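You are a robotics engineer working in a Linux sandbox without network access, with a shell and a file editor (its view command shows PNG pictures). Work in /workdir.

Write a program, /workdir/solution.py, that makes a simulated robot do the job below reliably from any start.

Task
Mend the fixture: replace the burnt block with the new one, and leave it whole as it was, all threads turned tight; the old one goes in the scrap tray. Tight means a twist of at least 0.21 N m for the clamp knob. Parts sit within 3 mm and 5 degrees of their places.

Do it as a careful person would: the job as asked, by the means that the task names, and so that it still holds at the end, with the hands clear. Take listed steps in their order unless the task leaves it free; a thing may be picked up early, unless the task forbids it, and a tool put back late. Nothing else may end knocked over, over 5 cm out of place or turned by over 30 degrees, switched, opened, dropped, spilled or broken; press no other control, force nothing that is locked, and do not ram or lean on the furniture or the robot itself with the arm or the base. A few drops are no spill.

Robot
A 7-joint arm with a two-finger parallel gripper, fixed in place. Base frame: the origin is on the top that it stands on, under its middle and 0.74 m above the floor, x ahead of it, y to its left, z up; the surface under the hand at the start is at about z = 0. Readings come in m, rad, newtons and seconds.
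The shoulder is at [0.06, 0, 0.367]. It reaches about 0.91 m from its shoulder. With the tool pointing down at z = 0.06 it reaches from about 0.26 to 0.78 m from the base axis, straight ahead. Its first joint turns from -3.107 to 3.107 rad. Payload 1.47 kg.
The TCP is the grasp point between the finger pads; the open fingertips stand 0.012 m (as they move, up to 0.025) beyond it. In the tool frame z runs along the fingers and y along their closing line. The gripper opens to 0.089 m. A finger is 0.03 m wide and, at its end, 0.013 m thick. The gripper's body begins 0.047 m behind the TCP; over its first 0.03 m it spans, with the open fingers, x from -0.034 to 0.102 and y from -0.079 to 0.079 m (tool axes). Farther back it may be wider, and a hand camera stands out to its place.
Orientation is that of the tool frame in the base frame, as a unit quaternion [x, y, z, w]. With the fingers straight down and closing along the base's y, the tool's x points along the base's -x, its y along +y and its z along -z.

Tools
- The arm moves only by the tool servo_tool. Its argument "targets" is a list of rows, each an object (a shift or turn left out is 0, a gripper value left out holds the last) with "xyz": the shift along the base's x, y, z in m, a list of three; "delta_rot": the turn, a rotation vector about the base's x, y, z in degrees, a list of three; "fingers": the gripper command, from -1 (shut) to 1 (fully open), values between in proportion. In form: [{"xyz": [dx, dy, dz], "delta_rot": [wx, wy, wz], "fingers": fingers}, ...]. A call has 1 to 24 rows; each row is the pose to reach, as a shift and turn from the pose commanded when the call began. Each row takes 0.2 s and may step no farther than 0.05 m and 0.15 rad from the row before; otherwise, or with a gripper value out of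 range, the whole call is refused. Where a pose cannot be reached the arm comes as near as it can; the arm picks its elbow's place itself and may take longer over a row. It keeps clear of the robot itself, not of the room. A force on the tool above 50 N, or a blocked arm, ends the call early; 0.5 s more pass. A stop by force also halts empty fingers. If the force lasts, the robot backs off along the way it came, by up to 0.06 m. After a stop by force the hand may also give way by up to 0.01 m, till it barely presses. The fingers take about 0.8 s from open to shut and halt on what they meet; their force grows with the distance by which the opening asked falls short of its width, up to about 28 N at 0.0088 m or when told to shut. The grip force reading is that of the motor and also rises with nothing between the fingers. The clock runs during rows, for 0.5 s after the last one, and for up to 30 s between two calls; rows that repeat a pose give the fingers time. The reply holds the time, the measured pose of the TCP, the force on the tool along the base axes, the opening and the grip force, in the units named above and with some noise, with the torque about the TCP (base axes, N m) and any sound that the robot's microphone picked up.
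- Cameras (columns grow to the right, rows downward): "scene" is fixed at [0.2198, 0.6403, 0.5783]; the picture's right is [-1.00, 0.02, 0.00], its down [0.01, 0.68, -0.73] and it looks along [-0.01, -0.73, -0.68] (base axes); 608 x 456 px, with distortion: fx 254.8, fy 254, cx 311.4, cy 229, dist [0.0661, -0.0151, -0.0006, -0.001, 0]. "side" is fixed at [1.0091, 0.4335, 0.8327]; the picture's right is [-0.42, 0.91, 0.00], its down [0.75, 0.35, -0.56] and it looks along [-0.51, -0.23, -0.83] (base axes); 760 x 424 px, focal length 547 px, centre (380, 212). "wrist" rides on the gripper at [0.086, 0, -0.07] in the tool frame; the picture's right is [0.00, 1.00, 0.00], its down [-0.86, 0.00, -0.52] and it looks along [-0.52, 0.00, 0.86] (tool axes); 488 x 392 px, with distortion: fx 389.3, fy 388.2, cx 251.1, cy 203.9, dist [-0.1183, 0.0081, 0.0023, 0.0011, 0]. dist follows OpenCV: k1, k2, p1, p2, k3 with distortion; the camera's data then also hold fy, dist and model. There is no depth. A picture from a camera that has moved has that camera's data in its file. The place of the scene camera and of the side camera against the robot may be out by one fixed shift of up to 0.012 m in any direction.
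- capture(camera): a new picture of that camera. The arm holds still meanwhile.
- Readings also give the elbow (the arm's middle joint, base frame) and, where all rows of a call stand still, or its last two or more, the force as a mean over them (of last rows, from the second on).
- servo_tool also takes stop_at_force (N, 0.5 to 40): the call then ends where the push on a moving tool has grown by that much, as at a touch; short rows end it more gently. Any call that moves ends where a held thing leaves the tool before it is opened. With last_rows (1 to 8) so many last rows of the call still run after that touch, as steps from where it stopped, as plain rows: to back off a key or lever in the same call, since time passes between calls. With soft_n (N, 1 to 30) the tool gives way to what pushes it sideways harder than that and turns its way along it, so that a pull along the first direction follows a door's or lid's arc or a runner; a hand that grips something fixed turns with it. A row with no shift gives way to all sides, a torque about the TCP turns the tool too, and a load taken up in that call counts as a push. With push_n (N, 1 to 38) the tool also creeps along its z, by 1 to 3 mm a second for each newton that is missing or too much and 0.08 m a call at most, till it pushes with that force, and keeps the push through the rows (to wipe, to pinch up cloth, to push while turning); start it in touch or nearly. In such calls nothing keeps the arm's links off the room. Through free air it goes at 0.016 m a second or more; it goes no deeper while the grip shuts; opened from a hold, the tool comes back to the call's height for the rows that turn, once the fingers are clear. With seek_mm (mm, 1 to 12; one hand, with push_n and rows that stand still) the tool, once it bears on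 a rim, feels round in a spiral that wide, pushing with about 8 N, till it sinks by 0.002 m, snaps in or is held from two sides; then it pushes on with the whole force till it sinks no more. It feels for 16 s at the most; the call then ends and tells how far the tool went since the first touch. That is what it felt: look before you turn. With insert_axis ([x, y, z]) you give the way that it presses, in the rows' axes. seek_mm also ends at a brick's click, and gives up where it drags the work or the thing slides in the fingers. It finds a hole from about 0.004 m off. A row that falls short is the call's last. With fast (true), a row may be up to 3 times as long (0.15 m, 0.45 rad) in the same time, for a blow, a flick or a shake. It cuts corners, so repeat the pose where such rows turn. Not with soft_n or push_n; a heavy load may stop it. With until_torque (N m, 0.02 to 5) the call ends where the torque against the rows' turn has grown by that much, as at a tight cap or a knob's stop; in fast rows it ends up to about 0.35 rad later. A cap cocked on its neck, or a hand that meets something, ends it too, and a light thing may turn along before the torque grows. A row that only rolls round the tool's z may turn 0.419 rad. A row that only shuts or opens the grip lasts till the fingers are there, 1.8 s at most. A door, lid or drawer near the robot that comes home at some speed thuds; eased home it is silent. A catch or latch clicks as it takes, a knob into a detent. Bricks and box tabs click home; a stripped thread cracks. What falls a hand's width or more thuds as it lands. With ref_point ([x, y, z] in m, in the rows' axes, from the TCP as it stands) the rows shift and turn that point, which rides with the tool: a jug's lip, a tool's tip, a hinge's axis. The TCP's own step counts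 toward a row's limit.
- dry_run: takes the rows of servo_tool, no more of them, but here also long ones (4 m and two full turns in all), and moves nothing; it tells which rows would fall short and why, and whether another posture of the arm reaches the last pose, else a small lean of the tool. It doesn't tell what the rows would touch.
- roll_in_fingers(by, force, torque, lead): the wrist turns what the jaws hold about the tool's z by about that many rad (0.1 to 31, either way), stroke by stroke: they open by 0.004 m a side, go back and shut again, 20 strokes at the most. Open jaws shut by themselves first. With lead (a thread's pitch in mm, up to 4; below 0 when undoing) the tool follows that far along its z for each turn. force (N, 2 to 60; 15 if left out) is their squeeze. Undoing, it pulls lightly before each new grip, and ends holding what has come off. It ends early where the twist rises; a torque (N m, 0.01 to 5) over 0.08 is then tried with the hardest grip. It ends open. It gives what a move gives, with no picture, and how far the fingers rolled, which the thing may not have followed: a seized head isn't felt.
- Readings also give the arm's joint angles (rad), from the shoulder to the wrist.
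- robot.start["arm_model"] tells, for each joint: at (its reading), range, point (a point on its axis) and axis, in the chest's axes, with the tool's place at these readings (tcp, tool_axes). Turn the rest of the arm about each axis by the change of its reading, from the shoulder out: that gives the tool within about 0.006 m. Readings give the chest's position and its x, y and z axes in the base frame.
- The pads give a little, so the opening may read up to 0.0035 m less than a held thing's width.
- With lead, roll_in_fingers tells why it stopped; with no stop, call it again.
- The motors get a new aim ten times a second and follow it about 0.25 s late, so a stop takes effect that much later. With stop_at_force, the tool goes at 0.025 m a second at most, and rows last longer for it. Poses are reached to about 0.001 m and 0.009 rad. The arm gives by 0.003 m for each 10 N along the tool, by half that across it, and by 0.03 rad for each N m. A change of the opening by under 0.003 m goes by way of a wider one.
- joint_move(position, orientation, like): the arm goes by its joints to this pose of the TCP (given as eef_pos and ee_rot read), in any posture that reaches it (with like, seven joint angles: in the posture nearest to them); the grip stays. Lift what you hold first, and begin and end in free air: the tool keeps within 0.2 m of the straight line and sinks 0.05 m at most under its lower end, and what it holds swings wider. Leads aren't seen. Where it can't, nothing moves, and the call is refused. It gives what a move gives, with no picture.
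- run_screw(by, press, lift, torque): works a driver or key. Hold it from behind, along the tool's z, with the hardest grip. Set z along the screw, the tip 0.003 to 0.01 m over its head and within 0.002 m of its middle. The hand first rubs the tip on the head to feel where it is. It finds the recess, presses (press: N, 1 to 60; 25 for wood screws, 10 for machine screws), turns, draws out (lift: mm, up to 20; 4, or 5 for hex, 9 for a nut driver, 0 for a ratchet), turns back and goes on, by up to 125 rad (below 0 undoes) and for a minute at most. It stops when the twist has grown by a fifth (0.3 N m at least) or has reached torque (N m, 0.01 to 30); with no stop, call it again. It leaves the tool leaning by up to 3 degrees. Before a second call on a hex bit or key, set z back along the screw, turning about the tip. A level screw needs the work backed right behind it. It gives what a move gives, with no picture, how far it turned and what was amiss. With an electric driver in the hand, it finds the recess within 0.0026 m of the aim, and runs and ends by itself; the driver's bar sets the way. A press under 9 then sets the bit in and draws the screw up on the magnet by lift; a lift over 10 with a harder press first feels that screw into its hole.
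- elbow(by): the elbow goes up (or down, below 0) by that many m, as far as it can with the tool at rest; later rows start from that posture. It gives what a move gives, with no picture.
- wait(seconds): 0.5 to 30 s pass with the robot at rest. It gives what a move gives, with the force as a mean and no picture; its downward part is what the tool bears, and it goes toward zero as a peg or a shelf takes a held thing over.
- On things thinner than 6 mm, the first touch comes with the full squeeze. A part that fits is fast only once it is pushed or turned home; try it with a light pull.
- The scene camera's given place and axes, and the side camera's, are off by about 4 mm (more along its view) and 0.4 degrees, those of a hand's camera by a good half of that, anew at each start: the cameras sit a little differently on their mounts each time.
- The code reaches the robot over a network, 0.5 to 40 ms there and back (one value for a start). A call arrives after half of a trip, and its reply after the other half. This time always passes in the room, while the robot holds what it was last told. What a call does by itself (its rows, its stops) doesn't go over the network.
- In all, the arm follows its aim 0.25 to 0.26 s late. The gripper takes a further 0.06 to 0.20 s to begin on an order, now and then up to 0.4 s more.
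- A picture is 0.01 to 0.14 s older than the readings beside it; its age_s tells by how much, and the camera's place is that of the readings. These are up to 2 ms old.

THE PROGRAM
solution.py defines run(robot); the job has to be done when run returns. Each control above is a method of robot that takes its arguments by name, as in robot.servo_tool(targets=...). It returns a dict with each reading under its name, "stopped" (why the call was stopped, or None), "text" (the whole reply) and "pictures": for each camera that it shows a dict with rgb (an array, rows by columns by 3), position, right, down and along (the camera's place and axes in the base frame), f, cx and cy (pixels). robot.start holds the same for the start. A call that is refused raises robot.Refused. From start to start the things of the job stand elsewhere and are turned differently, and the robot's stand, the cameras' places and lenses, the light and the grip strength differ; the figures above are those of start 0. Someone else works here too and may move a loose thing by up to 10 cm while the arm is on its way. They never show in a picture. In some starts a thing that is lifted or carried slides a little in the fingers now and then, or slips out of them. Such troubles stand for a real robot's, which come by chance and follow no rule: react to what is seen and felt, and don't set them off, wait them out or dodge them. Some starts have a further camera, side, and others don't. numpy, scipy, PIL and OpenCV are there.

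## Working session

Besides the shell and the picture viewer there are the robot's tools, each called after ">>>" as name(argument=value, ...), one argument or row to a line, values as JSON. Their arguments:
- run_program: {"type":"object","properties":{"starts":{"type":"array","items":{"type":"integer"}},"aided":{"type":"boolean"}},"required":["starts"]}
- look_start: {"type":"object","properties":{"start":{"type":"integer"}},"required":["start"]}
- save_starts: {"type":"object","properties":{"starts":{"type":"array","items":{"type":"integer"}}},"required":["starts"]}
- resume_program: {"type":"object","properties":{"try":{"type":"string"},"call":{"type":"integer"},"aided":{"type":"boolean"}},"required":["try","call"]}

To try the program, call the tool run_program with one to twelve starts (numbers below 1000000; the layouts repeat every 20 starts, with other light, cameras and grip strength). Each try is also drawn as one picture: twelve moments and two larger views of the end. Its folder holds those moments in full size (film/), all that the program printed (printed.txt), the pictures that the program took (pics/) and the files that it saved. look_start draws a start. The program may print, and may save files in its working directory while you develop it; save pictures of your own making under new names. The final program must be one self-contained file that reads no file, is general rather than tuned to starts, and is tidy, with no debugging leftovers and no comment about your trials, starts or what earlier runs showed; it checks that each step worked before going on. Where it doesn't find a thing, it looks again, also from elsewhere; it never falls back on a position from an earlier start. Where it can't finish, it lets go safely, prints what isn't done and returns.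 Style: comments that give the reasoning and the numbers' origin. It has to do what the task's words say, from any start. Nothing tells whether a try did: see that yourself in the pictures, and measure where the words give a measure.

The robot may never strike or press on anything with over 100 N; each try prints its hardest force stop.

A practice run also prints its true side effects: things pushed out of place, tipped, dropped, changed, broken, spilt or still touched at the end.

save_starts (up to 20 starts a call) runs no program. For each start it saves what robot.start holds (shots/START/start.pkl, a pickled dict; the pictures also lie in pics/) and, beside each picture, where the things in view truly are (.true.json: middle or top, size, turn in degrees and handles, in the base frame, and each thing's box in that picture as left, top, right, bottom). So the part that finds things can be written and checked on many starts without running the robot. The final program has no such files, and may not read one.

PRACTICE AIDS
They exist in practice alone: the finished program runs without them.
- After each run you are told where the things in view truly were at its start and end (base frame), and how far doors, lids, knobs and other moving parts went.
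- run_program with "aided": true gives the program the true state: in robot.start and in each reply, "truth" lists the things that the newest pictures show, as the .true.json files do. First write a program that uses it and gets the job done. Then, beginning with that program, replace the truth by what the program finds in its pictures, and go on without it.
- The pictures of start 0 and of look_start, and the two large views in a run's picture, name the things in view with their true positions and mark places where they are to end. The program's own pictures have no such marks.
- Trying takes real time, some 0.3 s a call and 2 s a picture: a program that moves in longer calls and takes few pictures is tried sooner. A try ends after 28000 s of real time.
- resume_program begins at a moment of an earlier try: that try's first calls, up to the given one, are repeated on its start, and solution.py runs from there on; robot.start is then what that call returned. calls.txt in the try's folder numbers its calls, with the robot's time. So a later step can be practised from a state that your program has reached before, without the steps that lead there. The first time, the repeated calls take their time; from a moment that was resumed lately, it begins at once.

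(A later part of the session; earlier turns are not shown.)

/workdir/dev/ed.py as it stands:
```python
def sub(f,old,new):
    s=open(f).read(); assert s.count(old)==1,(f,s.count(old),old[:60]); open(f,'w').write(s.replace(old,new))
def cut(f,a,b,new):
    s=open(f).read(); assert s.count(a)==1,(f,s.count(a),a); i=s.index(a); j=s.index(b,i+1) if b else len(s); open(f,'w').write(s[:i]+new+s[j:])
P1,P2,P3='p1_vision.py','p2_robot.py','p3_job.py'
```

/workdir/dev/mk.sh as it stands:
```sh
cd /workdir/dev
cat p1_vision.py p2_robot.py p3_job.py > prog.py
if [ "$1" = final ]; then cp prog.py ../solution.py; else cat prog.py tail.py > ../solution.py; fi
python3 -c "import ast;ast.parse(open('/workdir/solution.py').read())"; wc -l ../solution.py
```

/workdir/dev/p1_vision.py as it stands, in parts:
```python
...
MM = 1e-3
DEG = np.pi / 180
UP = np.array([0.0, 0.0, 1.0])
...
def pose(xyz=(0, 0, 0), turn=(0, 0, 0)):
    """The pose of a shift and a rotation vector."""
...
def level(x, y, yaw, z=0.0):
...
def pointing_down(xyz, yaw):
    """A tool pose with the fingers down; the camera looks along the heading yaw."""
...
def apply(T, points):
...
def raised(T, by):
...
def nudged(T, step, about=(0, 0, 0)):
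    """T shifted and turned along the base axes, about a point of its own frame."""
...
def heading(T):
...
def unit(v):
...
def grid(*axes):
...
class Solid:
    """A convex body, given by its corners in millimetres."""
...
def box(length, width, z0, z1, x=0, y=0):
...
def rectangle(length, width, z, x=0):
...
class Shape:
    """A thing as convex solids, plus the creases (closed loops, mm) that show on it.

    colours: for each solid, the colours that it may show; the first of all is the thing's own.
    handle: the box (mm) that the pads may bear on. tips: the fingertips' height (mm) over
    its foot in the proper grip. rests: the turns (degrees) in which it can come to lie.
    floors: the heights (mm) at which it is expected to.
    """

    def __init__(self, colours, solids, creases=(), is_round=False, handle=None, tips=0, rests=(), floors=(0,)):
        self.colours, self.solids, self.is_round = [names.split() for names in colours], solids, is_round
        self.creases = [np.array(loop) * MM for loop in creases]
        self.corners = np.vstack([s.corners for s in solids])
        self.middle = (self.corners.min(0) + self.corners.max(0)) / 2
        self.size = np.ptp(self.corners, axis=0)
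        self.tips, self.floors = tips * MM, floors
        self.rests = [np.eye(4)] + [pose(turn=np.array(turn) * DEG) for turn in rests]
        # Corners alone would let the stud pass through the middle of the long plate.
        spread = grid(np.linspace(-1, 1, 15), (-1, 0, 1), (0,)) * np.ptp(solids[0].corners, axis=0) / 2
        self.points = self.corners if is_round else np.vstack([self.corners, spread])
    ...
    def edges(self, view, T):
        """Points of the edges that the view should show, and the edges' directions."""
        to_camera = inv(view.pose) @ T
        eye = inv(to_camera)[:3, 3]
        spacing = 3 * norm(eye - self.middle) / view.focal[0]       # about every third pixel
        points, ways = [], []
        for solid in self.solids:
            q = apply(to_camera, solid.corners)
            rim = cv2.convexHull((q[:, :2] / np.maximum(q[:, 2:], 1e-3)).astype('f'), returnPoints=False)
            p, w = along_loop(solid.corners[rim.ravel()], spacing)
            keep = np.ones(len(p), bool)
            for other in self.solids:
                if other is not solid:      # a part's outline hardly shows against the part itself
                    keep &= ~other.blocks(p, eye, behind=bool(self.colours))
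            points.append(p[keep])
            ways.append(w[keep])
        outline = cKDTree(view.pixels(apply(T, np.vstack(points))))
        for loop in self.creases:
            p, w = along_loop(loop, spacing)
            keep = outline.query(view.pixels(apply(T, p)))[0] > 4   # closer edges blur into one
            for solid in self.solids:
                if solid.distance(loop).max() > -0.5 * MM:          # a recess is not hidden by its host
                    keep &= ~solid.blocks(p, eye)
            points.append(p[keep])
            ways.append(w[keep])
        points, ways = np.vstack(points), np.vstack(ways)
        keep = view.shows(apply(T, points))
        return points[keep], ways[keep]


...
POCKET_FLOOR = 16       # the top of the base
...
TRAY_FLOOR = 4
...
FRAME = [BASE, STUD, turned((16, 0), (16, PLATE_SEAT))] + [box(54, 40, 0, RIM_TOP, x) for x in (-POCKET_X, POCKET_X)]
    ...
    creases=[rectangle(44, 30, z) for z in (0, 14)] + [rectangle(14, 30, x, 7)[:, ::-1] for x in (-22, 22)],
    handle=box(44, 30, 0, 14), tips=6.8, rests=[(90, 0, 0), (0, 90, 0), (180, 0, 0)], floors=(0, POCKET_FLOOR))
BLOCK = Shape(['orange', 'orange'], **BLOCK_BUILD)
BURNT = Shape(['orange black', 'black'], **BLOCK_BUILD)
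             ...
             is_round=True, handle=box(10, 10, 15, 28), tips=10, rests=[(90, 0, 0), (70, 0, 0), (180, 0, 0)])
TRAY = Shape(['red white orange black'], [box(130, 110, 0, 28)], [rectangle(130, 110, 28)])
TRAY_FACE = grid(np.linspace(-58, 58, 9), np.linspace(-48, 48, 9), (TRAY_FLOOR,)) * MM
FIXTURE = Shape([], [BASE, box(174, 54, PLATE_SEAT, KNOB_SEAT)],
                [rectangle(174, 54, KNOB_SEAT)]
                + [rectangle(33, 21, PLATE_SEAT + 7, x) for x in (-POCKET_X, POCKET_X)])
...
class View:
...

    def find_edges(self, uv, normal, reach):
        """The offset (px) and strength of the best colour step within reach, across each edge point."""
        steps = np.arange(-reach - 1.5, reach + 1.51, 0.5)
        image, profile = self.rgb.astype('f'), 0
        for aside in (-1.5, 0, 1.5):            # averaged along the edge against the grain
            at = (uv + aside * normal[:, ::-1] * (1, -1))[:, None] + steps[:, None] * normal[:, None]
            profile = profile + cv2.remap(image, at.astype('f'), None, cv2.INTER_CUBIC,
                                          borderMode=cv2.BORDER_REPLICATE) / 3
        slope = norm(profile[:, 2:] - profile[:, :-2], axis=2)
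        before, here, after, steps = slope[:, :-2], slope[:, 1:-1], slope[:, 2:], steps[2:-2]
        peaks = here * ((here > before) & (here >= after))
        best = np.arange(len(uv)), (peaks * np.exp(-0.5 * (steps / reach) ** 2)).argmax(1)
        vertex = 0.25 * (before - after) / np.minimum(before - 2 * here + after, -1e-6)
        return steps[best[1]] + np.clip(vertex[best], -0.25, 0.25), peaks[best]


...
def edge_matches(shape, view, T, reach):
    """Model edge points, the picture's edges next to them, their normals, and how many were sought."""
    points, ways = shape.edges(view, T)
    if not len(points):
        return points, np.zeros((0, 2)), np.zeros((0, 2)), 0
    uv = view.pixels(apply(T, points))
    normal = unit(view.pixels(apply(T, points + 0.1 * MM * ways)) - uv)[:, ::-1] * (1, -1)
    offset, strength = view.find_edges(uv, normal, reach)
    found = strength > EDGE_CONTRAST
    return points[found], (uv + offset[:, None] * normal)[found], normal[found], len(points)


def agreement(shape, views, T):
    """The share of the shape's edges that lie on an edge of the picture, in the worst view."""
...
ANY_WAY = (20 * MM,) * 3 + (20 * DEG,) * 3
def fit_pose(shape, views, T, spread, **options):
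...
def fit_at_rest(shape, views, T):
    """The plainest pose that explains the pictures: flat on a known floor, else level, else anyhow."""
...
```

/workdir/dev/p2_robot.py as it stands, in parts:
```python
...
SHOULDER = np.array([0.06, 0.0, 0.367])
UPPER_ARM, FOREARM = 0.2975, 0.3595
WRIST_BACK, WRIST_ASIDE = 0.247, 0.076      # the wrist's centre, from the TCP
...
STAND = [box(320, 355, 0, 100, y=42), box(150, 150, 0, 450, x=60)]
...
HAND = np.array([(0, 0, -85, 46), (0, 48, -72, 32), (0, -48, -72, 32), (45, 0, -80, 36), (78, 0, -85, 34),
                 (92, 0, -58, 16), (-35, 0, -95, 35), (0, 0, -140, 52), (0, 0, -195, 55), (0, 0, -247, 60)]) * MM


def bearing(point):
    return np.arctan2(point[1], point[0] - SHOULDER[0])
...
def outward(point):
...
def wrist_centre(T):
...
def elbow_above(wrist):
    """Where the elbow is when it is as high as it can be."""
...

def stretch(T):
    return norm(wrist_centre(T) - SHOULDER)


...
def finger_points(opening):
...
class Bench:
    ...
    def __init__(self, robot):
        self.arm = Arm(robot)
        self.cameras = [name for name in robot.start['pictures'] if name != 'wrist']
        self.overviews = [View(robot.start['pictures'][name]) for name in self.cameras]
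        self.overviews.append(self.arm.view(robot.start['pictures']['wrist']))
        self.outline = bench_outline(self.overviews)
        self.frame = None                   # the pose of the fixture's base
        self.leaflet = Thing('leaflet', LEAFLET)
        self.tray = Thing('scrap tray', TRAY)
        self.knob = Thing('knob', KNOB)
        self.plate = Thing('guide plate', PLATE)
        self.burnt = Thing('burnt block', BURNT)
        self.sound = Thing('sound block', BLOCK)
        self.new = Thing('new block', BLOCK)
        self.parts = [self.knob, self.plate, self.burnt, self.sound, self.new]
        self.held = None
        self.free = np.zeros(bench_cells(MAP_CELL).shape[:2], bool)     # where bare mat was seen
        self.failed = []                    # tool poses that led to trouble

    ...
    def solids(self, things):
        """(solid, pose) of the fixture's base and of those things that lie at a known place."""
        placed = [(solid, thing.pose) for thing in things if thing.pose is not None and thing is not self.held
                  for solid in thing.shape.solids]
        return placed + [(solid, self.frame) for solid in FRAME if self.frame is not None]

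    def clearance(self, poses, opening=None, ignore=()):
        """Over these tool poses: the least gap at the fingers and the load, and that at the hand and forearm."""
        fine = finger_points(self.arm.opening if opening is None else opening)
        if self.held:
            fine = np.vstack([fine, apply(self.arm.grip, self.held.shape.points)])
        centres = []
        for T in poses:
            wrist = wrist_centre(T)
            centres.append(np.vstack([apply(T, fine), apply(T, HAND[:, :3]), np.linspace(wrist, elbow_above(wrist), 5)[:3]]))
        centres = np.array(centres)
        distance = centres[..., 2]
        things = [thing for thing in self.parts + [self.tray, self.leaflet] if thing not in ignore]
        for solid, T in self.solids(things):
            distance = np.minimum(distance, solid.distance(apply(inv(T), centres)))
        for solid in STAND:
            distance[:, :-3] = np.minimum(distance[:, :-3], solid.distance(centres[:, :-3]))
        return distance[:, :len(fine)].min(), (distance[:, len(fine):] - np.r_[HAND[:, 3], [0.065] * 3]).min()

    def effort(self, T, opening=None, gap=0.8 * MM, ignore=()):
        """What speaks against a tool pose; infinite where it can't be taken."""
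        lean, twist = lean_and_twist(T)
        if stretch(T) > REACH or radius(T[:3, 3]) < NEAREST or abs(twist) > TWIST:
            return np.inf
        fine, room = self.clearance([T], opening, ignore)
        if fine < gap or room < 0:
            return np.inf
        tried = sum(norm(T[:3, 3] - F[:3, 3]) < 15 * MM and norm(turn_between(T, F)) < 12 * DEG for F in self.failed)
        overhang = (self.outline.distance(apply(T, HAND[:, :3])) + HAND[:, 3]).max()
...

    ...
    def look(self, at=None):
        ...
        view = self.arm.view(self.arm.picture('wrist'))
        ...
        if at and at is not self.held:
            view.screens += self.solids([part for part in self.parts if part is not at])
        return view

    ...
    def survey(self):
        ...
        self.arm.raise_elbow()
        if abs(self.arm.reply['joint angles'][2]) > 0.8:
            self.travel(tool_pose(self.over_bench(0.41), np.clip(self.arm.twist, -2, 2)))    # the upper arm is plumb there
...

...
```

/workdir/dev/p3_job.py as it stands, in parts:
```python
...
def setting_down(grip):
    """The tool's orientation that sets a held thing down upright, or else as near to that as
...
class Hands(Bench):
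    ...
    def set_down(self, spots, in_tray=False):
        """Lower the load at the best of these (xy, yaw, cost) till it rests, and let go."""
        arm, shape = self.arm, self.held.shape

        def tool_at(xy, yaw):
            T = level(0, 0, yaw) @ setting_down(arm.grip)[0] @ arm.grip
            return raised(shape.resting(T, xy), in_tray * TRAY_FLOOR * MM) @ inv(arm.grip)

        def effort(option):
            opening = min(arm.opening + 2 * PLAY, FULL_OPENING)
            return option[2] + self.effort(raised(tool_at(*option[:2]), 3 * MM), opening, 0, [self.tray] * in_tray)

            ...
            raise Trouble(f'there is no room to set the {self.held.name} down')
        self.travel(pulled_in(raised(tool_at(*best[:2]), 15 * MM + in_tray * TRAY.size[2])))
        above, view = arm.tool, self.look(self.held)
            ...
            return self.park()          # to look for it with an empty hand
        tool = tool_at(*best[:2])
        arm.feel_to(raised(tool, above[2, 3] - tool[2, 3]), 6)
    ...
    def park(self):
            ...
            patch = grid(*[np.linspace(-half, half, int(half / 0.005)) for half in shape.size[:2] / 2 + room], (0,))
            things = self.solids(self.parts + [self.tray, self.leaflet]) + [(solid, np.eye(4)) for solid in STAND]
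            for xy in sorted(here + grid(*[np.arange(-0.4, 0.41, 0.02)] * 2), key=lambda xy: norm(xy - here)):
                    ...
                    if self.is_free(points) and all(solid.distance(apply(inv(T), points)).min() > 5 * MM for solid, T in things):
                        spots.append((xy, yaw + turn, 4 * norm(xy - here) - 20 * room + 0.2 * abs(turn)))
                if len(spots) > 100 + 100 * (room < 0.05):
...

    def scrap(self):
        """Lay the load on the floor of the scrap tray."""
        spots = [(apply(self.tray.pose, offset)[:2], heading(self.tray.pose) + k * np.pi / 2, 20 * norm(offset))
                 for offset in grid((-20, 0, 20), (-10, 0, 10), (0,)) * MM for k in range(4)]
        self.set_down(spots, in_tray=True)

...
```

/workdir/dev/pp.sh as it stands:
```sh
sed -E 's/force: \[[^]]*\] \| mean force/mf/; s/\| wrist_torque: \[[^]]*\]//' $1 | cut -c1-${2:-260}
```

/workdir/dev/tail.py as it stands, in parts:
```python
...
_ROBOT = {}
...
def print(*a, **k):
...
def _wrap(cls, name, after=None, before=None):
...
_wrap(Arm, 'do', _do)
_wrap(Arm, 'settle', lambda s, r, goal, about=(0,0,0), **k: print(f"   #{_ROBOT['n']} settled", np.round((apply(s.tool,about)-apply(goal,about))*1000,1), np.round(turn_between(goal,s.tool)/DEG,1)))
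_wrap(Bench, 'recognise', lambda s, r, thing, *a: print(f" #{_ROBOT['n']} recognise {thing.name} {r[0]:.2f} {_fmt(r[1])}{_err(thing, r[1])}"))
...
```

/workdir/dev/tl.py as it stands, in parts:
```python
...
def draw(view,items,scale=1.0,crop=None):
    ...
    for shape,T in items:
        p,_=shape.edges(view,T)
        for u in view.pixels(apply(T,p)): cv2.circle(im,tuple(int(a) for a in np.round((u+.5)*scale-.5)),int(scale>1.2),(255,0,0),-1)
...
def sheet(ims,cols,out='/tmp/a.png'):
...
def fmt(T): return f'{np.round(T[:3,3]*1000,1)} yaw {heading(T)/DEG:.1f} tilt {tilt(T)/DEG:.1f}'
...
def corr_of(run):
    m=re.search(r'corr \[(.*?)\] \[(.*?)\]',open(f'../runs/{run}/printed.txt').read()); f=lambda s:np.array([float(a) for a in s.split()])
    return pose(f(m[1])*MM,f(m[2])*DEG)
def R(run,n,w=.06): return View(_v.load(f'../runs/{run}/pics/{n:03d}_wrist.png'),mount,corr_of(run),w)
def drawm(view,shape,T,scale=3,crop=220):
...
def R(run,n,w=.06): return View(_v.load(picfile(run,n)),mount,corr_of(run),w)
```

View /tmp/a.png

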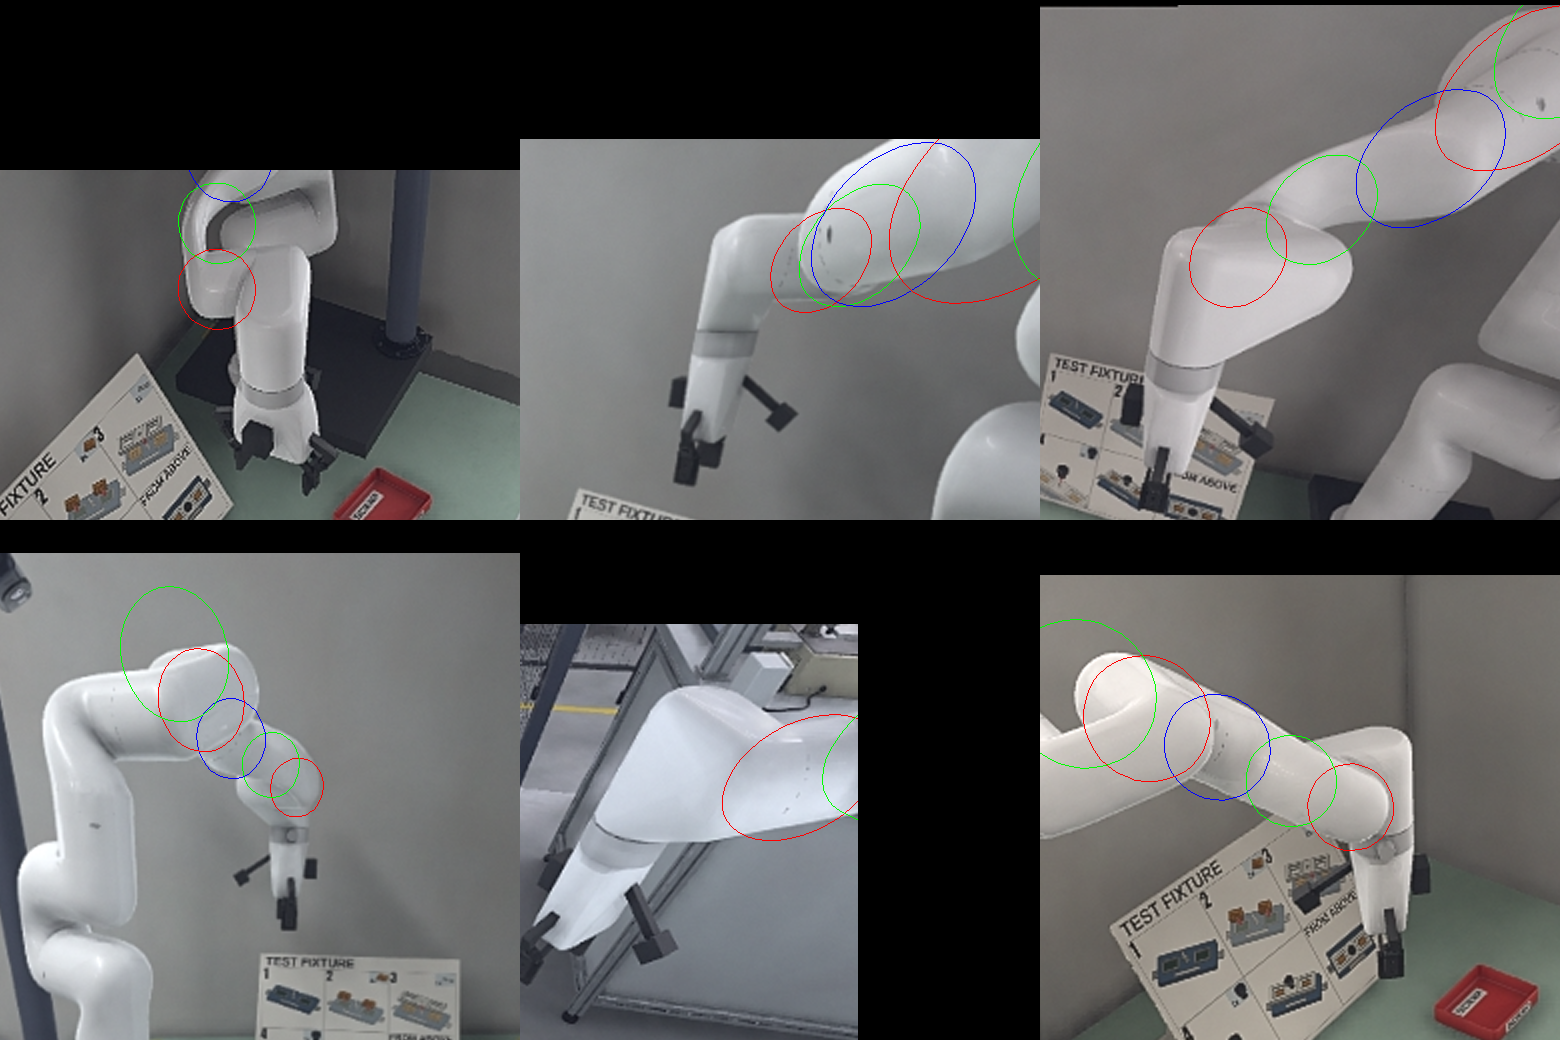

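```bash
cd /workdir; bash dev/pp.sh runs/013_start2/log.txt 230 | grep -v "servo_tool {} \[.*grasp_force: 0.[0-9]$" | sed -n '/scrap the burnt/,/fit the new/p'; bash dev/pp.sh runs/013_start5/log.txt 230 | sed -n '/take the plate/,/scrap the burnt/p'
```

```text
done: scrap the burnt block
      like 0.87 edges 0.87 colour 0.91
 #102 recognise new block 0.87 [537.3, 164.3, -0.0] yaw 9.0 tilt 0.0 ERR [0.3, 0.3, -0.0] dyaw -0.0 truetilt 0
      like 0.76 edges 0.76 colour 0.91
 #105 close_on new block [537.4, 164.3, -0.0] yaw 9.1 tilt 0.0 ERR [0.4, 0.3, -0.0] dyaw 0.1 truetilt 0 lean [ 0.  0. -0.] twist 0.17 w 0.030
   #113 settled [-0.8 -0.5 -0. ] [-0.1 -0.2 -0. ]
   #114 t=352.2 servo_tool {} [0.5365, 0.164, 0.0318] j7 0.01 mf: [-0.01, 0.03, -0.05]  | width: 0.0299 | grasp_force: 27.6
      like 0.66 edges 0.66 colour 0.88
 #117 grip new block True [ 0.3  0.5 33.7] pitch 1.2 ERR [0.2, -1.0, -2.1] dyaw 0.6 truetilt 0
   #119 settled [ 0.3 -0.   0.4] [ 0.  -0.1  0. ]
 #120 let_go new block [468.0, 249.8, 14.4] yaw 0.4 tilt 0.2
      like 0.93 edges 0.93 colour 0.85
 #124 recognise new block 0.93 [470.5, 251.3, 20.9] yaw 0.6 tilt 2.5 ERR [2.0, 1.4, 4.9] dyaw 0.6 truetilt 0
      like 0.35 edges 0.35 colour 0.93
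the new block is no longer as it was; trying again
      like 0.91 edges 0.91 colour 0.85
 #129 recognise new block 0.91 [470.6, 251.2, 21.4] yaw 0.6 tilt 2.6 ERR [2.2, 1.2, 5.4] dyaw 0.6 truetilt 0
      like 0.29 edges 0.29 colour 0.91
the new block is no longer as it was; trying again
      like 0.95 edges 0.95 colour 0.86
 #134 recognise new block 0.95 [470.4, 251.2, 20.7] yaw 0.6 tilt 2.5 ERR [2.0, 1.2, 4.7] dyaw 0.6 truetilt 0
      like 0.31 edges 0.31 colour 0.92
the new block is no longer as it was; trying again
      like 0.81 edges 0.81 colour 0.83
 #139 recognise new block 0.81 [470.0, 251.4, 22.7] yaw 0.4 tilt 0.0 ERR [2.0, 1.4, 6.7] dyaw 0.4 truetilt 0
      like 0.54 edges 0.54 colour 0.71
 #142 close_on new block [473.9, 252.2, 27.2] yaw 0.0 tilt 0.0 ERR [5.9, 2.2, 11.2] dyaw 0.0 truetilt 0 lean [-0. -0.  0.] twist 0.55 w 0.030
   #143 settled [0.4 0.1 0.2] [ 0.2  0.3 -0.1]
   #144 t=385.0 servo_tool {} [0.4745, 0.2504, 0.0593] j7 0.37 mf: [0.1, -2.02, 0.96]  | width: 0.0181 | grasp_force: 27.9
the fingers did not get hold of the new block; trying again
      like 0.83 edges 0.83 colour 0.84
 #149 recognise new block 0.83 [469.7, 251.8, 21.3] yaw 0.4 tilt 0.0 ERR [1.7, 1.8, 5.3] dyaw 0.4 truetilt 0
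      like 0.44 edges 0.44 colour 0.76
the new block is no longer as it was; trying again
      like 0.92 edges 0.92 colour 0.83
 #155 recognise new block 0.92 [467.4, 252.1, 20.6] yaw 0.3 tilt 0.0 ERR [-0.6, 2.1, 4.6] dyaw 0.3 truetilt 0
      like 0.38 edges 0.38 colour 0.75
the new block is no longer as it was; trying again
      like 0.70 edges 0.70 colour 0.84
 #160 recognise new block 0.93 [467.5, 252.0, 20.1] yaw 0.6 tilt 1.0 ERR [-0.6, 2.1, 4.1] dyaw 0.6 truetilt 0
      like 0.57 edges 0.57 colour 0.91
 #163 close_on new block [466.9, 250.8, 16.0] yaw -0.0 tilt 0.0 ERR [-1.1, 0.8, 0.0] dyaw -0.0 truetilt 0 lean [-0.  0.  0.] twist -2.59 w 0.030
   #169 settled [ 0.1 -0.4 -0.7] [ 0.   0.2 -0.1]
   #170 t=424.8 servo_tool {} [0.4669, 0.2501, 0.0472] j7 -2.38 mf: [0.31, -0.11, -0.12]  | width: 0.0298 | grasp_force: 27.4
      like 0.84 edges 0.84 colour 0.95
 #173 grip new block True [-1.   0.5 32.5] pitch 1.2 ERR [-0.0, 0.9, -1.3] dyaw 1.0 truetilt 0
   #176 settled [ 0.2 -0.1 -0.7] [ 0.  -0.2  0.1]
   #177 t=430.8 servo_tool {'stop_at_force': 5} [0.4679, 0.2494, 0.0474] j7 -2.40 force: [-0.1, 0.7, 0.2]  | width: 0.0298 | grasp_force: 27.9 | stopped in row 2: the force on the tool changed by as much as was asked; the commande
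 #177 let_go new block [468.4, 250.1, 14.9] yaw 0.5 tilt 0.2
      like 0.90 edges 0.90 colour 0.86
 #182 recognise new block 0.90 [467.8, 251.5, 18.8] yaw 1.0 tilt 2.2 ERR [-0.5, 1.3, 2.8] dyaw 1.0 truetilt 0
      like 0.75 edges 0.75 colour 0.91
 #185 close_on new block [466.7, 249.9, 16.0] yaw 0.3 tilt 0.0 ERR [-1.3, -0.1, 0.0] dyaw 0.3 truetilt 0 lean [-0. -0.  0.] twist -2.60 w 0.030
   #187 settled [-0.3 -0.  -0.5] [-0.2  0.2 -0.2]
   #188 t=447.9 servo_tool {} [0.4664, 0.2504, 0.0474] j7 -2.36 mf: [-0.26, -0.06, 0.29]  | width: 0.0299 | grasp_force: 28.1
      like 0.83 edges 0.83 colour 0.95
 #191 grip new block True [-1.3  0.7 32.8] pitch 1.2 ERR [-0.2, 0.7, -1.2] dyaw 1.0 truetilt 0
   #192 settled [-0.2  0.2  0.1] [ 0.3 -0.4  0.1]
   #193 t=452.6 servo_tool {'stop_at_force': 5} [0.4676, 0.2499, 0.0478] j7 -2.37 force: [0.4, 0.8, 0.7]  | width: 0.0299 | grasp_force: 28.3 | stopped in row 3: the force on the tool changed by as much as was asked; the commanded
 #193 let_go new block [468.2, 250.5, 15.0] yaw 0.5 tilt 0.1
      like 0.91 edges 0.91 colour 0.90
 #197 recognise new block 0.91 [468.0, 250.7, 18.0] yaw 0.1 tilt 0.0 ERR [-0.0, 0.7, 2.0] dyaw 0.1 truetilt 0
done: fit the new block
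done: take the plate off
      like 0.73 edges 0.73 colour 0.85
 #78 recognise burnt block 0.73 [201.7, -418.2, 16.0] yaw 89.7 tilt 0.0 ERR [1.7, -0.2, 0.0] dyaw -0.3 truetilt 0
      like 0.58 edges 0.58 colour 0.99
 #80 recognise scrap tray 0.58 [101.9, -206.9, -0.0] yaw 55.1 tilt 0.0 ERR [1.9, 2.1, -0.0] dyaw 0.1 truetilt 0
   #81 t=296.6 servo_tool {} [0.0971, -0.2072, 0.184] j7 0.70 mf: [-0.05, -0.13, 0.05]  | width: 0.0498 | grasp_force: 0.0
      like 0.46 edges 0.46 colour 0.76
the burnt block is no longer as it was; trying again
   #84 t=302.3 servo_tool {} [0.2034, -0.4188, 0.0708] j7 0.47 mf: [-0.25, 0.18, 0.17]  | width: 0.0594 | grasp_force: 0.1
      like 0.86 edges 0.86 colour 0.95
 #86 recognise burnt block 0.86 [200.1, -418.0, 16.0] yaw 90.0 tilt 0.0 ERR [0.1, 0.0, 0.0] dyaw -0.0 truetilt 0
      like 0.61 edges 0.61 colour 1.00
 #88 recognise scrap tray 0.61 [100.6, -209.4, -0.0] yaw 54.7 tilt 0.0 ERR [0.6, -0.4, -0.0] dyaw -0.3 truetilt 0
   #89 t=309.3 servo_tool {} [0.1014, -0.2074, 0.1837] j7 0.45 mf: [-0.14, -0.16, 0.05]  | width: 0.0495 | grasp_force: 0.1
      like 0.63 edges 0.63 colour 0.95
 #91 close_on burnt block [201.4, -421.0, 18.4] yaw 89.9 tilt 7.8 ERR [0.2, -2.3, 2.4] dyaw -0.1 truetilt 0 lean [ 5. -6.  0.] twist 0.32 w 0.030
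   #92 settled [0.1 0.1 0.4] [ 0.3  0.1 -0.1]
   #93 t=317.1 servo_tool {} [0.1973, -0.4191, 0.0513] j7 0.33 mf: [-0.05, 0.24, 0.84]  | width: 0.0305 | grasp_force: 27.9
      like 0.46 edges 0.46 colour 0.94
 #96 grip burnt block True [-11.8   1.1  42.2] pitch 32.2 ERR [1.3, 3.4, -8.9] dyaw -4.8 truetilt 9
   #98 t=328.1 servo_tool {'stop_at_force': 4} [0.1053, -0.2223, 0.0469] j7 3.07 force: [-0.8, -0.5, -0.4]  | width: 0.0305 | grasp_force: 28.3 | stopped in row 9: the force on the tool changed by as much as was asked; the command
 #98 let_go burnt block [97.0, -232.2, 5.0] yaw 50.7 tilt 0.4
   #99 t=329.2 servo_tool {} [0.1059, -0.2214, 0.0466] j7 3.07 mf: [0.21, -0.1, 0.37]  | width: 0.0501 | grasp_force: 0.0
      like 0.70 edges 0.70 colour 0.69
 #102 recognise burnt block 0.70 [94.6, -234.6, 4.2] yaw 50.2 tilt 0.0 ERR [-0.4, -0.6, 0.2] dyaw -0.8 truetilt 0
      like 0.70 edges 0.70 colour 0.99
 #104 recognise scrap tray 0.70 [100.3, -209.3, -0.0] yaw 54.5 tilt 0.0 ERR [0.3, -0.3, -0.0] dyaw -0.5 truetilt 0
done: scrap the burnt block
```

```bash
cd /workdir/dev; sed -i "s#open(f'../runs/{run}/printed.txt').read()#open(f'../runs/{run}/log.txt' if os.path.exists(f'../runs/{run}/log.txt') else f'../runs/{run}/printed.txt').read()#" tl.py; cat > t6.py <<'E'
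from tl import *
ims=[]
def add(run,n,w,shape,T,frame):
    v=R(run,n,w); v.screens+=[(s,frame) for s in FRAME]
    ims.append(drawm(v,shape,T,4,250)); print(n,agreement(shape,[v],T))
F=level(.52,.25,0)
add('013_start2',124,.06,BLOCK,level(.4685,.25,0.01,.016),F)
add('013_start2',127,.05,BLOCK,level(.4685,.25,0.01,.016),F)
add('013_start2',102,.06,BLOCK,level(.537,.164,9*DEG,0),F)
F=level(.2,-.47,np.pi/2)
add('013_start5',78,.074,BURNT,level(.2,-.418,np.pi/2,.016),F)
add('013_start5',83,.05,BURNT,level(.2,-.418,np.pi/2,.016),F)
add('013_start5',91,.05,BURNT,level(.2,-.418,np.pi/2,.016),F)
sheet(ims,3)
E
python3 t6.py
```

```text
124 0.45384615384615384
127 0.7352941176470589
102 0.8427672955974843
78 0.6464646464646465
83 0.4166666666666667
91 0.5325443786982249
```

View /tmp/a.png

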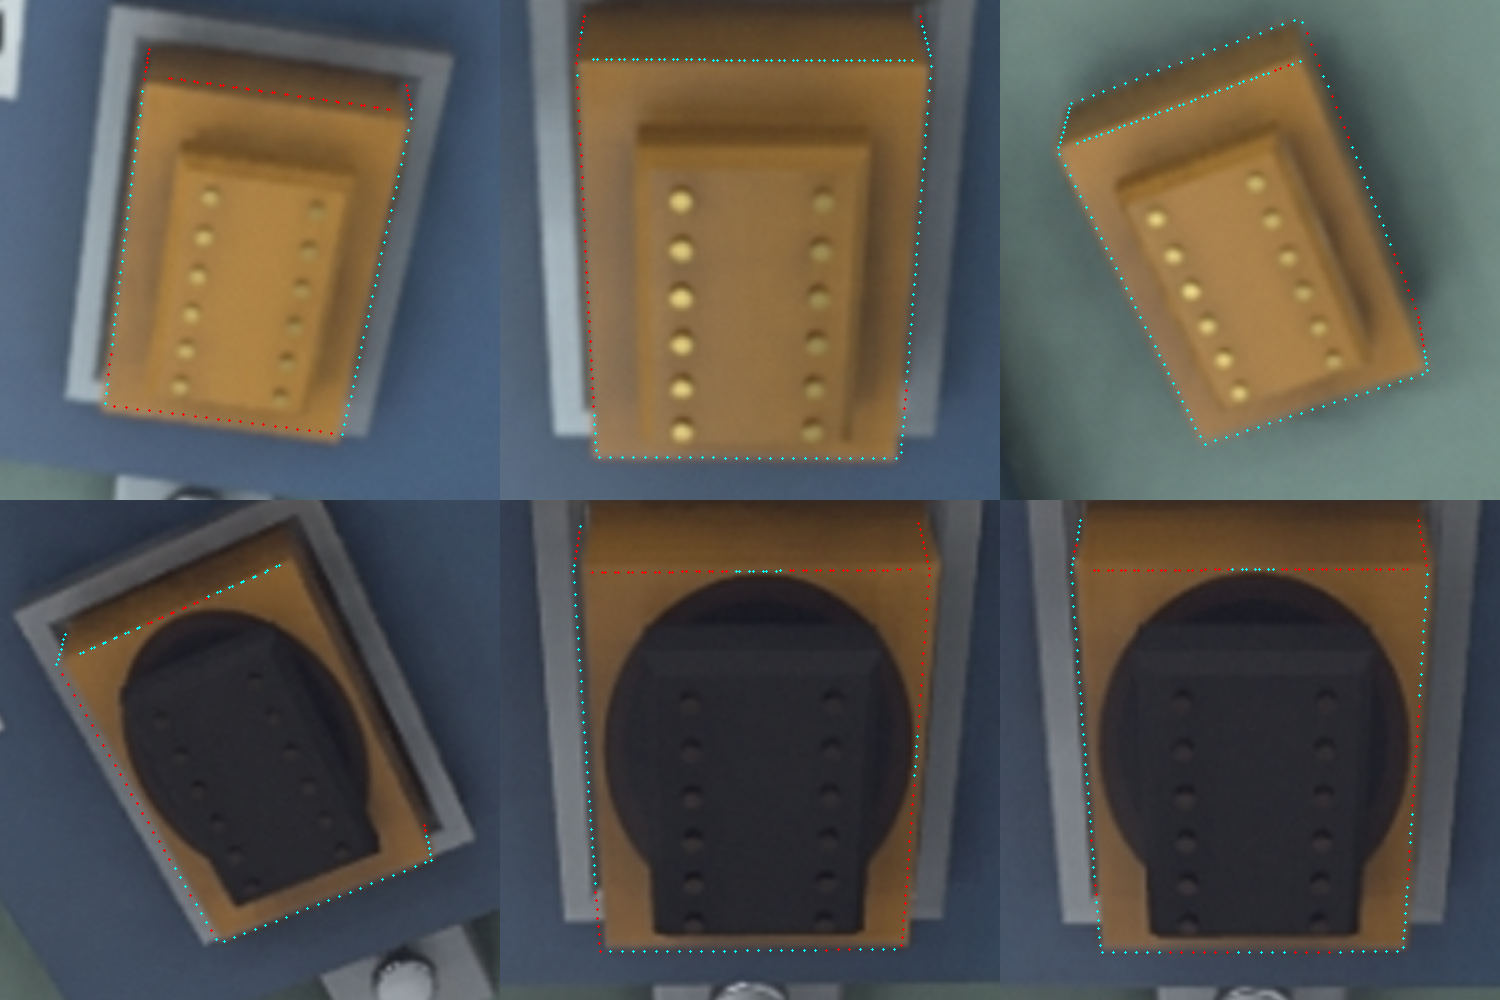

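```bash
cd /workdir/dev; cat > t6.py <<'E'
from tl import *
ims=[]
def add(run,n,w,shape,T):
    v=R(run,n,w)
    ims.append(drawm(v,shape,T,2,330)); print(n,agreement(shape,[v],T))
add('013_start5',80,.07,TRAY,level(.1,-.209,55*DEG))
add('013_start6',91,.07,TRAY,level(.279,.227,3*DEG))
sheet(ims,2)
E
python3 t6.py
```

```text
80 0.571875
91 0.6390041493775933
```

View /tmp/a.png

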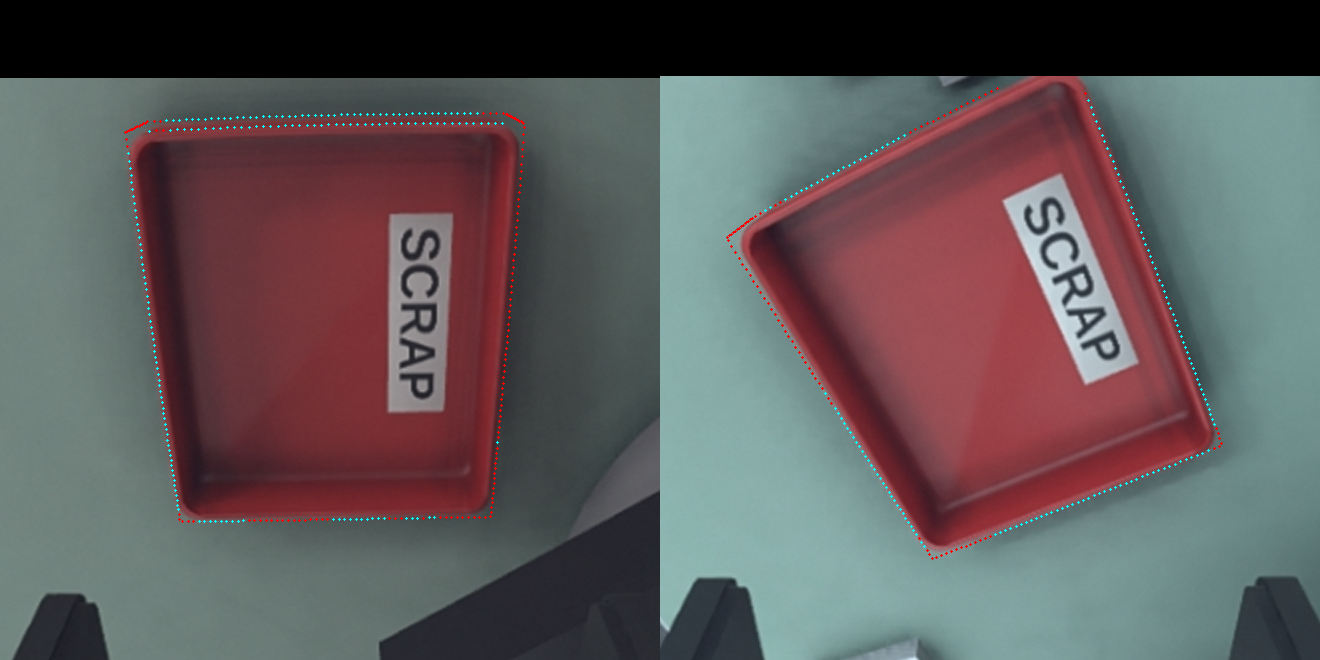

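```bash
cd /workdir/dev; python3 - <<'E'
from ed import *
# --- tinted, sided edges
sub(P1,'''    floors: the heights (mm) at which it is expected to.
    """

    def __init__(self, colours, solids, creases=(), is_round=False, handle=None, tips=0, rests=(), floors=(0,)):
        self.colours, self.solids, self.is_round = [names.split() for names in colours], solids, is_round
''','''    floors: the heights (mm) at which it is expected to. tint: weights of red, green and blue
    that set it off from all round it. walls: its true build, if it is hollow.
    """

    def __init__(self, colours, solids, creases=(), is_round=False, handle=None, tips=0, rests=(), floors=(0,),
                 tint=None, walls=None):
        self.colours, self.solids, self.is_round = [names.split() for names in colours], solids, is_round
        self.tint, self.walls = tint, walls or solids
''')
sub(P1,'''"""Points of the edges that the view should show, and the edges' directions."""''','''"""Points of the edges that the view should show, the edges' directions, and which are on the outline."""''')
sub(P1,'''        return points[keep], ways[keep]
''','''        return points[keep], ways[keep], (np.arange(len(points)) < outline.n)[keep]
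''')
cut(P1,'    def find_edges(self','        before, here, after','''    def find_edges(self, uv, normal, reach, tint, outline):
        """The offset (px) and strength of the best colour step within reach, across each edge point.
        With a tint only that counts, and on an outline it must fall outward."""
        steps = np.arange(-reach - 1.5, reach + 1.51, 0.5)
        image, profile = self.rgb.astype('f'), 0
        for aside in (-1.5, 0, 1.5):            # averaged along the edge against the grain
            at = (uv + aside * normal[:, ::-1] * (1, -1))[:, None] + steps[:, None] * normal[:, None]
            profile = profile + cv2.remap(image, at.astype('f'), None, cv2.INTER_CUBIC,
                                          borderMode=cv2.BORDER_REPLICATE) / 3
        fall = profile[:, :-2] - profile[:, 2:]
        slope = norm(fall, axis=2)
        if tint:
            slope[outline] = np.maximum(fall[outline] @ tint, 0)
''')
sub(P1,"    points, ways = shape.edges(view, T)\n","    points, ways, outline = shape.edges(view, T)\n")
sub(P1,"view.find_edges(uv, normal, reach)","view.find_edges(uv, normal, reach, shape.tint, outline)")
sub(P1,"floors=(0, POCKET_FLOOR))","floors=(0, POCKET_FLOOR),\n    tint=(1, 0, -1))")
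sub(P1,"TRAY = Shape(['red white orange black'], [box(130, 110, 0, 28)], [rectangle(130, 110, 28)])",
"""TRAY = Shape(['red white orange black'],
             [Solid([corner for z in (0, 27.5) for size in ((128.5, 99), (119, 108.5)) for corner in rectangle(*size, z)])],
             tint=(1, -1, 0), walls=[box(130, 110, 0, TRAY_FLOOR)] + [box(5, 110, 0, 28, x=x) for x in (-62.5, 62.5)]
             + [box(130, 5, 0, 28, y=y) for y in (-52.5, 52.5)])""")
# --- arm
sub(P2,"UPPER_ARM, FOREARM = 0.2975, 0.3595","UPPER_ARM, FOREARM = 0.2977, 0.3512")
sub(P2,'''(0, 0, -247, 60)]) * MM
''','''(0, 0, -247, 60)]) * MM
# The forearm as balls (from the wrist toward the elbow, to the arm's right, radius; mm): it is cranked.
FOREARM_BALLS = np.array([(0, -10, 55), (0, 60, 57), (45, 55, 52), (90, 45, 50), (160, 20, 55)]) * MM
''')
sub(P2,'''def stretch(T):''','''def forearm_centres(T):
    wrist = wrist_centre(T)
    back = unit(elbow_above(wrist) - wrist)
    return wrist + FOREARM_BALLS[:, :2] @ (back, unit(np.cross(back, T[:3, 2])))


def stretch(T):''')
cut(P2,"    def clearance(self","    def effort(self",'''    def clearance(self, poses, opening=None):
        """Over these tool poses: the least gap at the fingers and the load, and that at the hand and forearm."""
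        fine = finger_points(self.arm.opening if opening is None else opening)
        if self.held:
            fine = np.vstack([fine, apply(self.arm.grip, self.held.shape.points)])
        centres = np.array([np.vstack([apply(T, fine), apply(T, HAND[:, :3]), forearm_centres(T)]) for T in poses])
        distance = centres[..., 2].copy()
        for solid, T in self.solids(self.things):
            distance = np.minimum(distance, solid.distance(apply(inv(T), centres)))
        hand = np.s_[:, :-len(FOREARM_BALLS)]       # the arm itself keeps its links off its stand
        for solid in STAND:
            distance[hand] = np.minimum(distance[hand], solid.distance(centres[hand]))
        return distance[:, :len(fine)].min(), (distance[:, len(fine):] - np.r_[HAND[:, 3], FOREARM_BALLS[:, 2]]).min()

''')
sub(P2,"def effort(self, T, opening=None, gap=0.8 * MM, ignore=()):","def effort(self, T, opening=None, gap=0.8 * MM):")
sub(P2,"self.clearance([T], opening, ignore)","self.clearance([T], opening)")
sub(P2,"for solid in thing.shape.solids]\n        return placed","for solid in thing.shape.walls]\n        return placed")
sub(P2,"        self.held = None\n        self.free","        self.things = self.parts + [self.tray, self.leaflet]\n        self.held = None\n        self.free")
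sub(P2,"self.solids([part for part in self.parts if part is not at])","self.solids([thing for thing in self.parts + [self.tray] if thing is not at])")
sub(P2,"if abs(self.arm.reply['joint angles'][2]) > 0.8:","if abs(self.arm.robot.start['joint angles'][2]) > 0.7:")
# --- set down with a lean
sub(P3,'''(xy, yaw, cost) till it rests''','''(xy, yaw, outward lean, cost) till it rests''')
sub(P3,'''        def tool_at(xy, yaw):
            T = level(0, 0, yaw) @ setting_down(arm.grip)[0] @ arm.grip''','''        def tool_at(xy, yaw, lean):
            T = pose(turn=lean * np.cross(outward(np.r_[xy, 0]), UP)) @ level(0, 0, yaw) @ setting_down(arm.grip)[0] @ arm.grip''')
sub(P3,"return option[2] + self.effort(raised(tool_at(*option[:2]), 3 * MM), opening, 0, [self.tray] * in_tray)","return option[3] + self.effort(raised(tool_at(*option[:3]), 3 * MM), opening, 0)")
s=open(P3).read().replace("best[:2]), 15 * MM","best[:3]), 15 * MM").replace("tool = tool_at(*best[:2])","tool = tool_at(*best[:3])"); open(P3,'w').write(s)
sub(P3,"spots.append((xy, yaw + turn, 4 *","spots.append((xy, yaw + turn, 0, 4 *")
sub(P3,"self.solids(self.parts + [self.tray, self.leaflet]) +","self.solids(self.things) +")
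cut(P3,'''        """Lay the load on the floor of the scrap tray."""''',"        self.set_down(spots, in_tray","""        \"\"\"Lay the load on the floor of the scrap tray; a leaning hand reaches farther.\"\"\"
        spots = [(apply(self.tray.pose, offset)[:2], heading(self.tray.pose) + k * np.pi / 2, lean, 20 * norm(offset) + lean)
                 for offset in grid((-24, 0, 24), (-14, 0, 14), (0,)) * MM for k in range(4)
                 for lean in np.array([0, 6, 12, 18, 25]) * DEG]
""")
sub('tail.py',"_wrap(Arm, 'settle',","_wrap(Arm, 'raise_elbow', before=lambda s: print(f\"   #{_ROBOT['n']} at\", s.reply['eef_pos'], s.reply['joint angles'], 'lack', round(elbow_above(wrist_centre(s.tool))[2] - s.reply['elbow'][2], 3)))\n_wrap(Arm, 'settle',")
s=open('tl.py').read().replace("p,_=shape.edges","p,*_=shape.edges"); open('tl.py','w').write(s)
E
bash mk.sh; cat > t6.py <<'E'
from tl import *
def add(run,n,w,shape,T,frame):
    v=R(run,n,w); v.screens+=[(s,frame) for s in FRAME]
    f=fit_pose(shape,[v],T,ANY_WAY); r=fit_at_rest(shape,[v],nudged(T,np.array([.001,-.001,0,0,0,0])))
    print(n,round(agreement(shape,[v],T),2),'free',fmt(inv(T)@f),round(agreement(shape,[v],f),2),'rest',fmt(inv(T)@r),round(agreement(shape,[v],r),2))
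F=level(.52,.25,0)
for n,w in ((124,.05),(127,.05),(129,.05),(132,.05),(134,.05),(139,.05),(142,.05),(149,.05),(155,.05)): add('013_start2',n,w,BLOCK,level(.4685,.25,0.01,.016),F)
add('013_start2',102,.06,BLOCK,level(.537,.164,9*DEG,0),F)
F=level(.2,-.47,np.pi/2)
for n,w in((78,.074),(83,.05),(86,.06),(91,.05)): add('013_start5',n,w,BURNT,level(.2,-.418,np.pi/2,.016),F)
add('013_start5',80,.07,TRAY,level(.1,-.209,55*DEG),F)
F=level(.47,.2,0)
for n,w in((89,.074),(96,.05),(99,.06),(106,.05)): add('013_start6',n,w,BURNT,level(.418,.2,0,.016),F)
add('013_start6',91,.07,TRAY,level(.279,.227,3*DEG),F)
T=pointing_down((.5,0,.1),0); print(forearm_centres(T).round(3))
E
python3 t6.py
```

```text
1583 ../solution.py
124 0.52 free [-1.1  0.3 -0.1] yaw -0.4 tilt 0.3 1.0 rest [-1.   0.3  0. ] yaw -0.4 tilt 0.0 1.0
127 0.99 free [-0.7  0.2 -0.6] yaw -0.4 tilt 0.3 1.0 rest [-0.2  0.2 -0. ] yaw -0.4 tilt 0.0 1.0
129 0.54 free [-1.2  0.1  0. ] yaw -0.4 tilt 0.5 1.0 rest [-1.1  0.1  0. ] yaw -0.4 tilt 0.0 1.0
132 0.96 free [-0.5  0.3 -0.5] yaw -0.4 tilt 0.4 1.0 rest [-0.1  0.3 -0. ] yaw -0.4 tilt 0.0 1.0
134 0.52 free [-1.2  0.3 -0.4] yaw -0.4 tilt 0.4 1.0 rest [-1.   0.3  0. ] yaw -0.4 tilt 0.0 1.0
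139 0.52 free [-1.2  0.3  0.3] yaw -0.4 tilt 0.3 1.0 rest [-1.3  0.2  0. ] yaw -0.4 tilt 0.0 1.0
142 0.92 free [-0.8  0.3 -0.6] yaw -0.4 tilt 0.4 1.0 rest [-0.3  0.3 -0. ] yaw -0.4 tilt 0.0 1.0
149 0.0 free [-0.9  0.8  0.1] yaw -0.3 tilt 0.3 1.0 rest [-0.9  0.8  0. ] yaw -0.3 tilt 0.0 1.0
155 0.65 free [-0.6 -0.8 -1.8] yaw -0.7 tilt 2.1 0.99 rest [-1.2  0.4  0. ] yaw -0.3 tilt 0.0 0.99
102 0.8 free [-1.3  1.1 -2.8] yaw 0.4 tilt 2.1 0.95 rest [ 0.4  0.3 -0. ] yaw -0.0 tilt 0.0 0.84
78 0.8 free [ 0.7  0.1 -1.4] yaw -0.0 tilt 1.0 0.88 rest [-0.2  0.5 -0. ] yaw -0.3 tilt 0.0 0.89
83 0.2 free [-0.8  0.7  0.3] yaw -0.3 tilt 0.2 0.93 rest [-0.7  0.7  0. ] yaw -0.3 tilt 0.0 0.93
86 0.92 free [-0.3  0.1  0.5] yaw -0.2 tilt 0.3 0.91 rest [0.  0.1 0. ] yaw -0.1 tilt 0.0 0.92
91 0.64 free [-0.8  0.4  0.4] yaw -0.2 tilt 0.3 0.89 rest [-0.6  0.3  0. ] yaw -0.2 tilt 0.0 0.88
80 0.75 free [-0.4 -0.8  1.4] yaw 0.0 tilt 0.6 0.99 rest [-0.1 -0.7  0. ] yaw 0.1 tilt 0.0 0.99
89 0.89 free [-0.8  0.6 -0.7] yaw -0.0 tilt 1.1 0.94 rest [-0.5  0.1 -0. ] yaw -0.2 tilt 0.0 0.92
96 0.56 free [-0.8  0.  -0. ] yaw -0.2 tilt 0.1 1.0 rest [-0.8  0.  -0. ] yaw -0.2 tilt 0.0 1.0
99 0.88 free [-0.1 -0.5 -1.1] yaw -0.3 tilt 1.2 0.89 rest [-0.5  0.3 -0. ] yaw -0.2 tilt 0.0 0.9
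106 0.69 free [-0.8  0.   0.3] yaw -0.1 tilt 0.3 1.0 rest [-0.6 -0.   0. ] yaw -0.1 tilt 0.0 1.0
91 0.79 free [ 0.1 -0.3  1.3] yaw -0.8 tilt 0.8 1.0 rest [-0.2 -0.5  0. ] yaw -0.8 tilt 0.0 0.91
[[ 0.424  0.01   0.347]
 [ 0.424 -0.06   0.347]
 [ 0.396 -0.055  0.383]
 [ 0.369 -0.045  0.418]
 [ 0.326 -0.02   0.474]]
```

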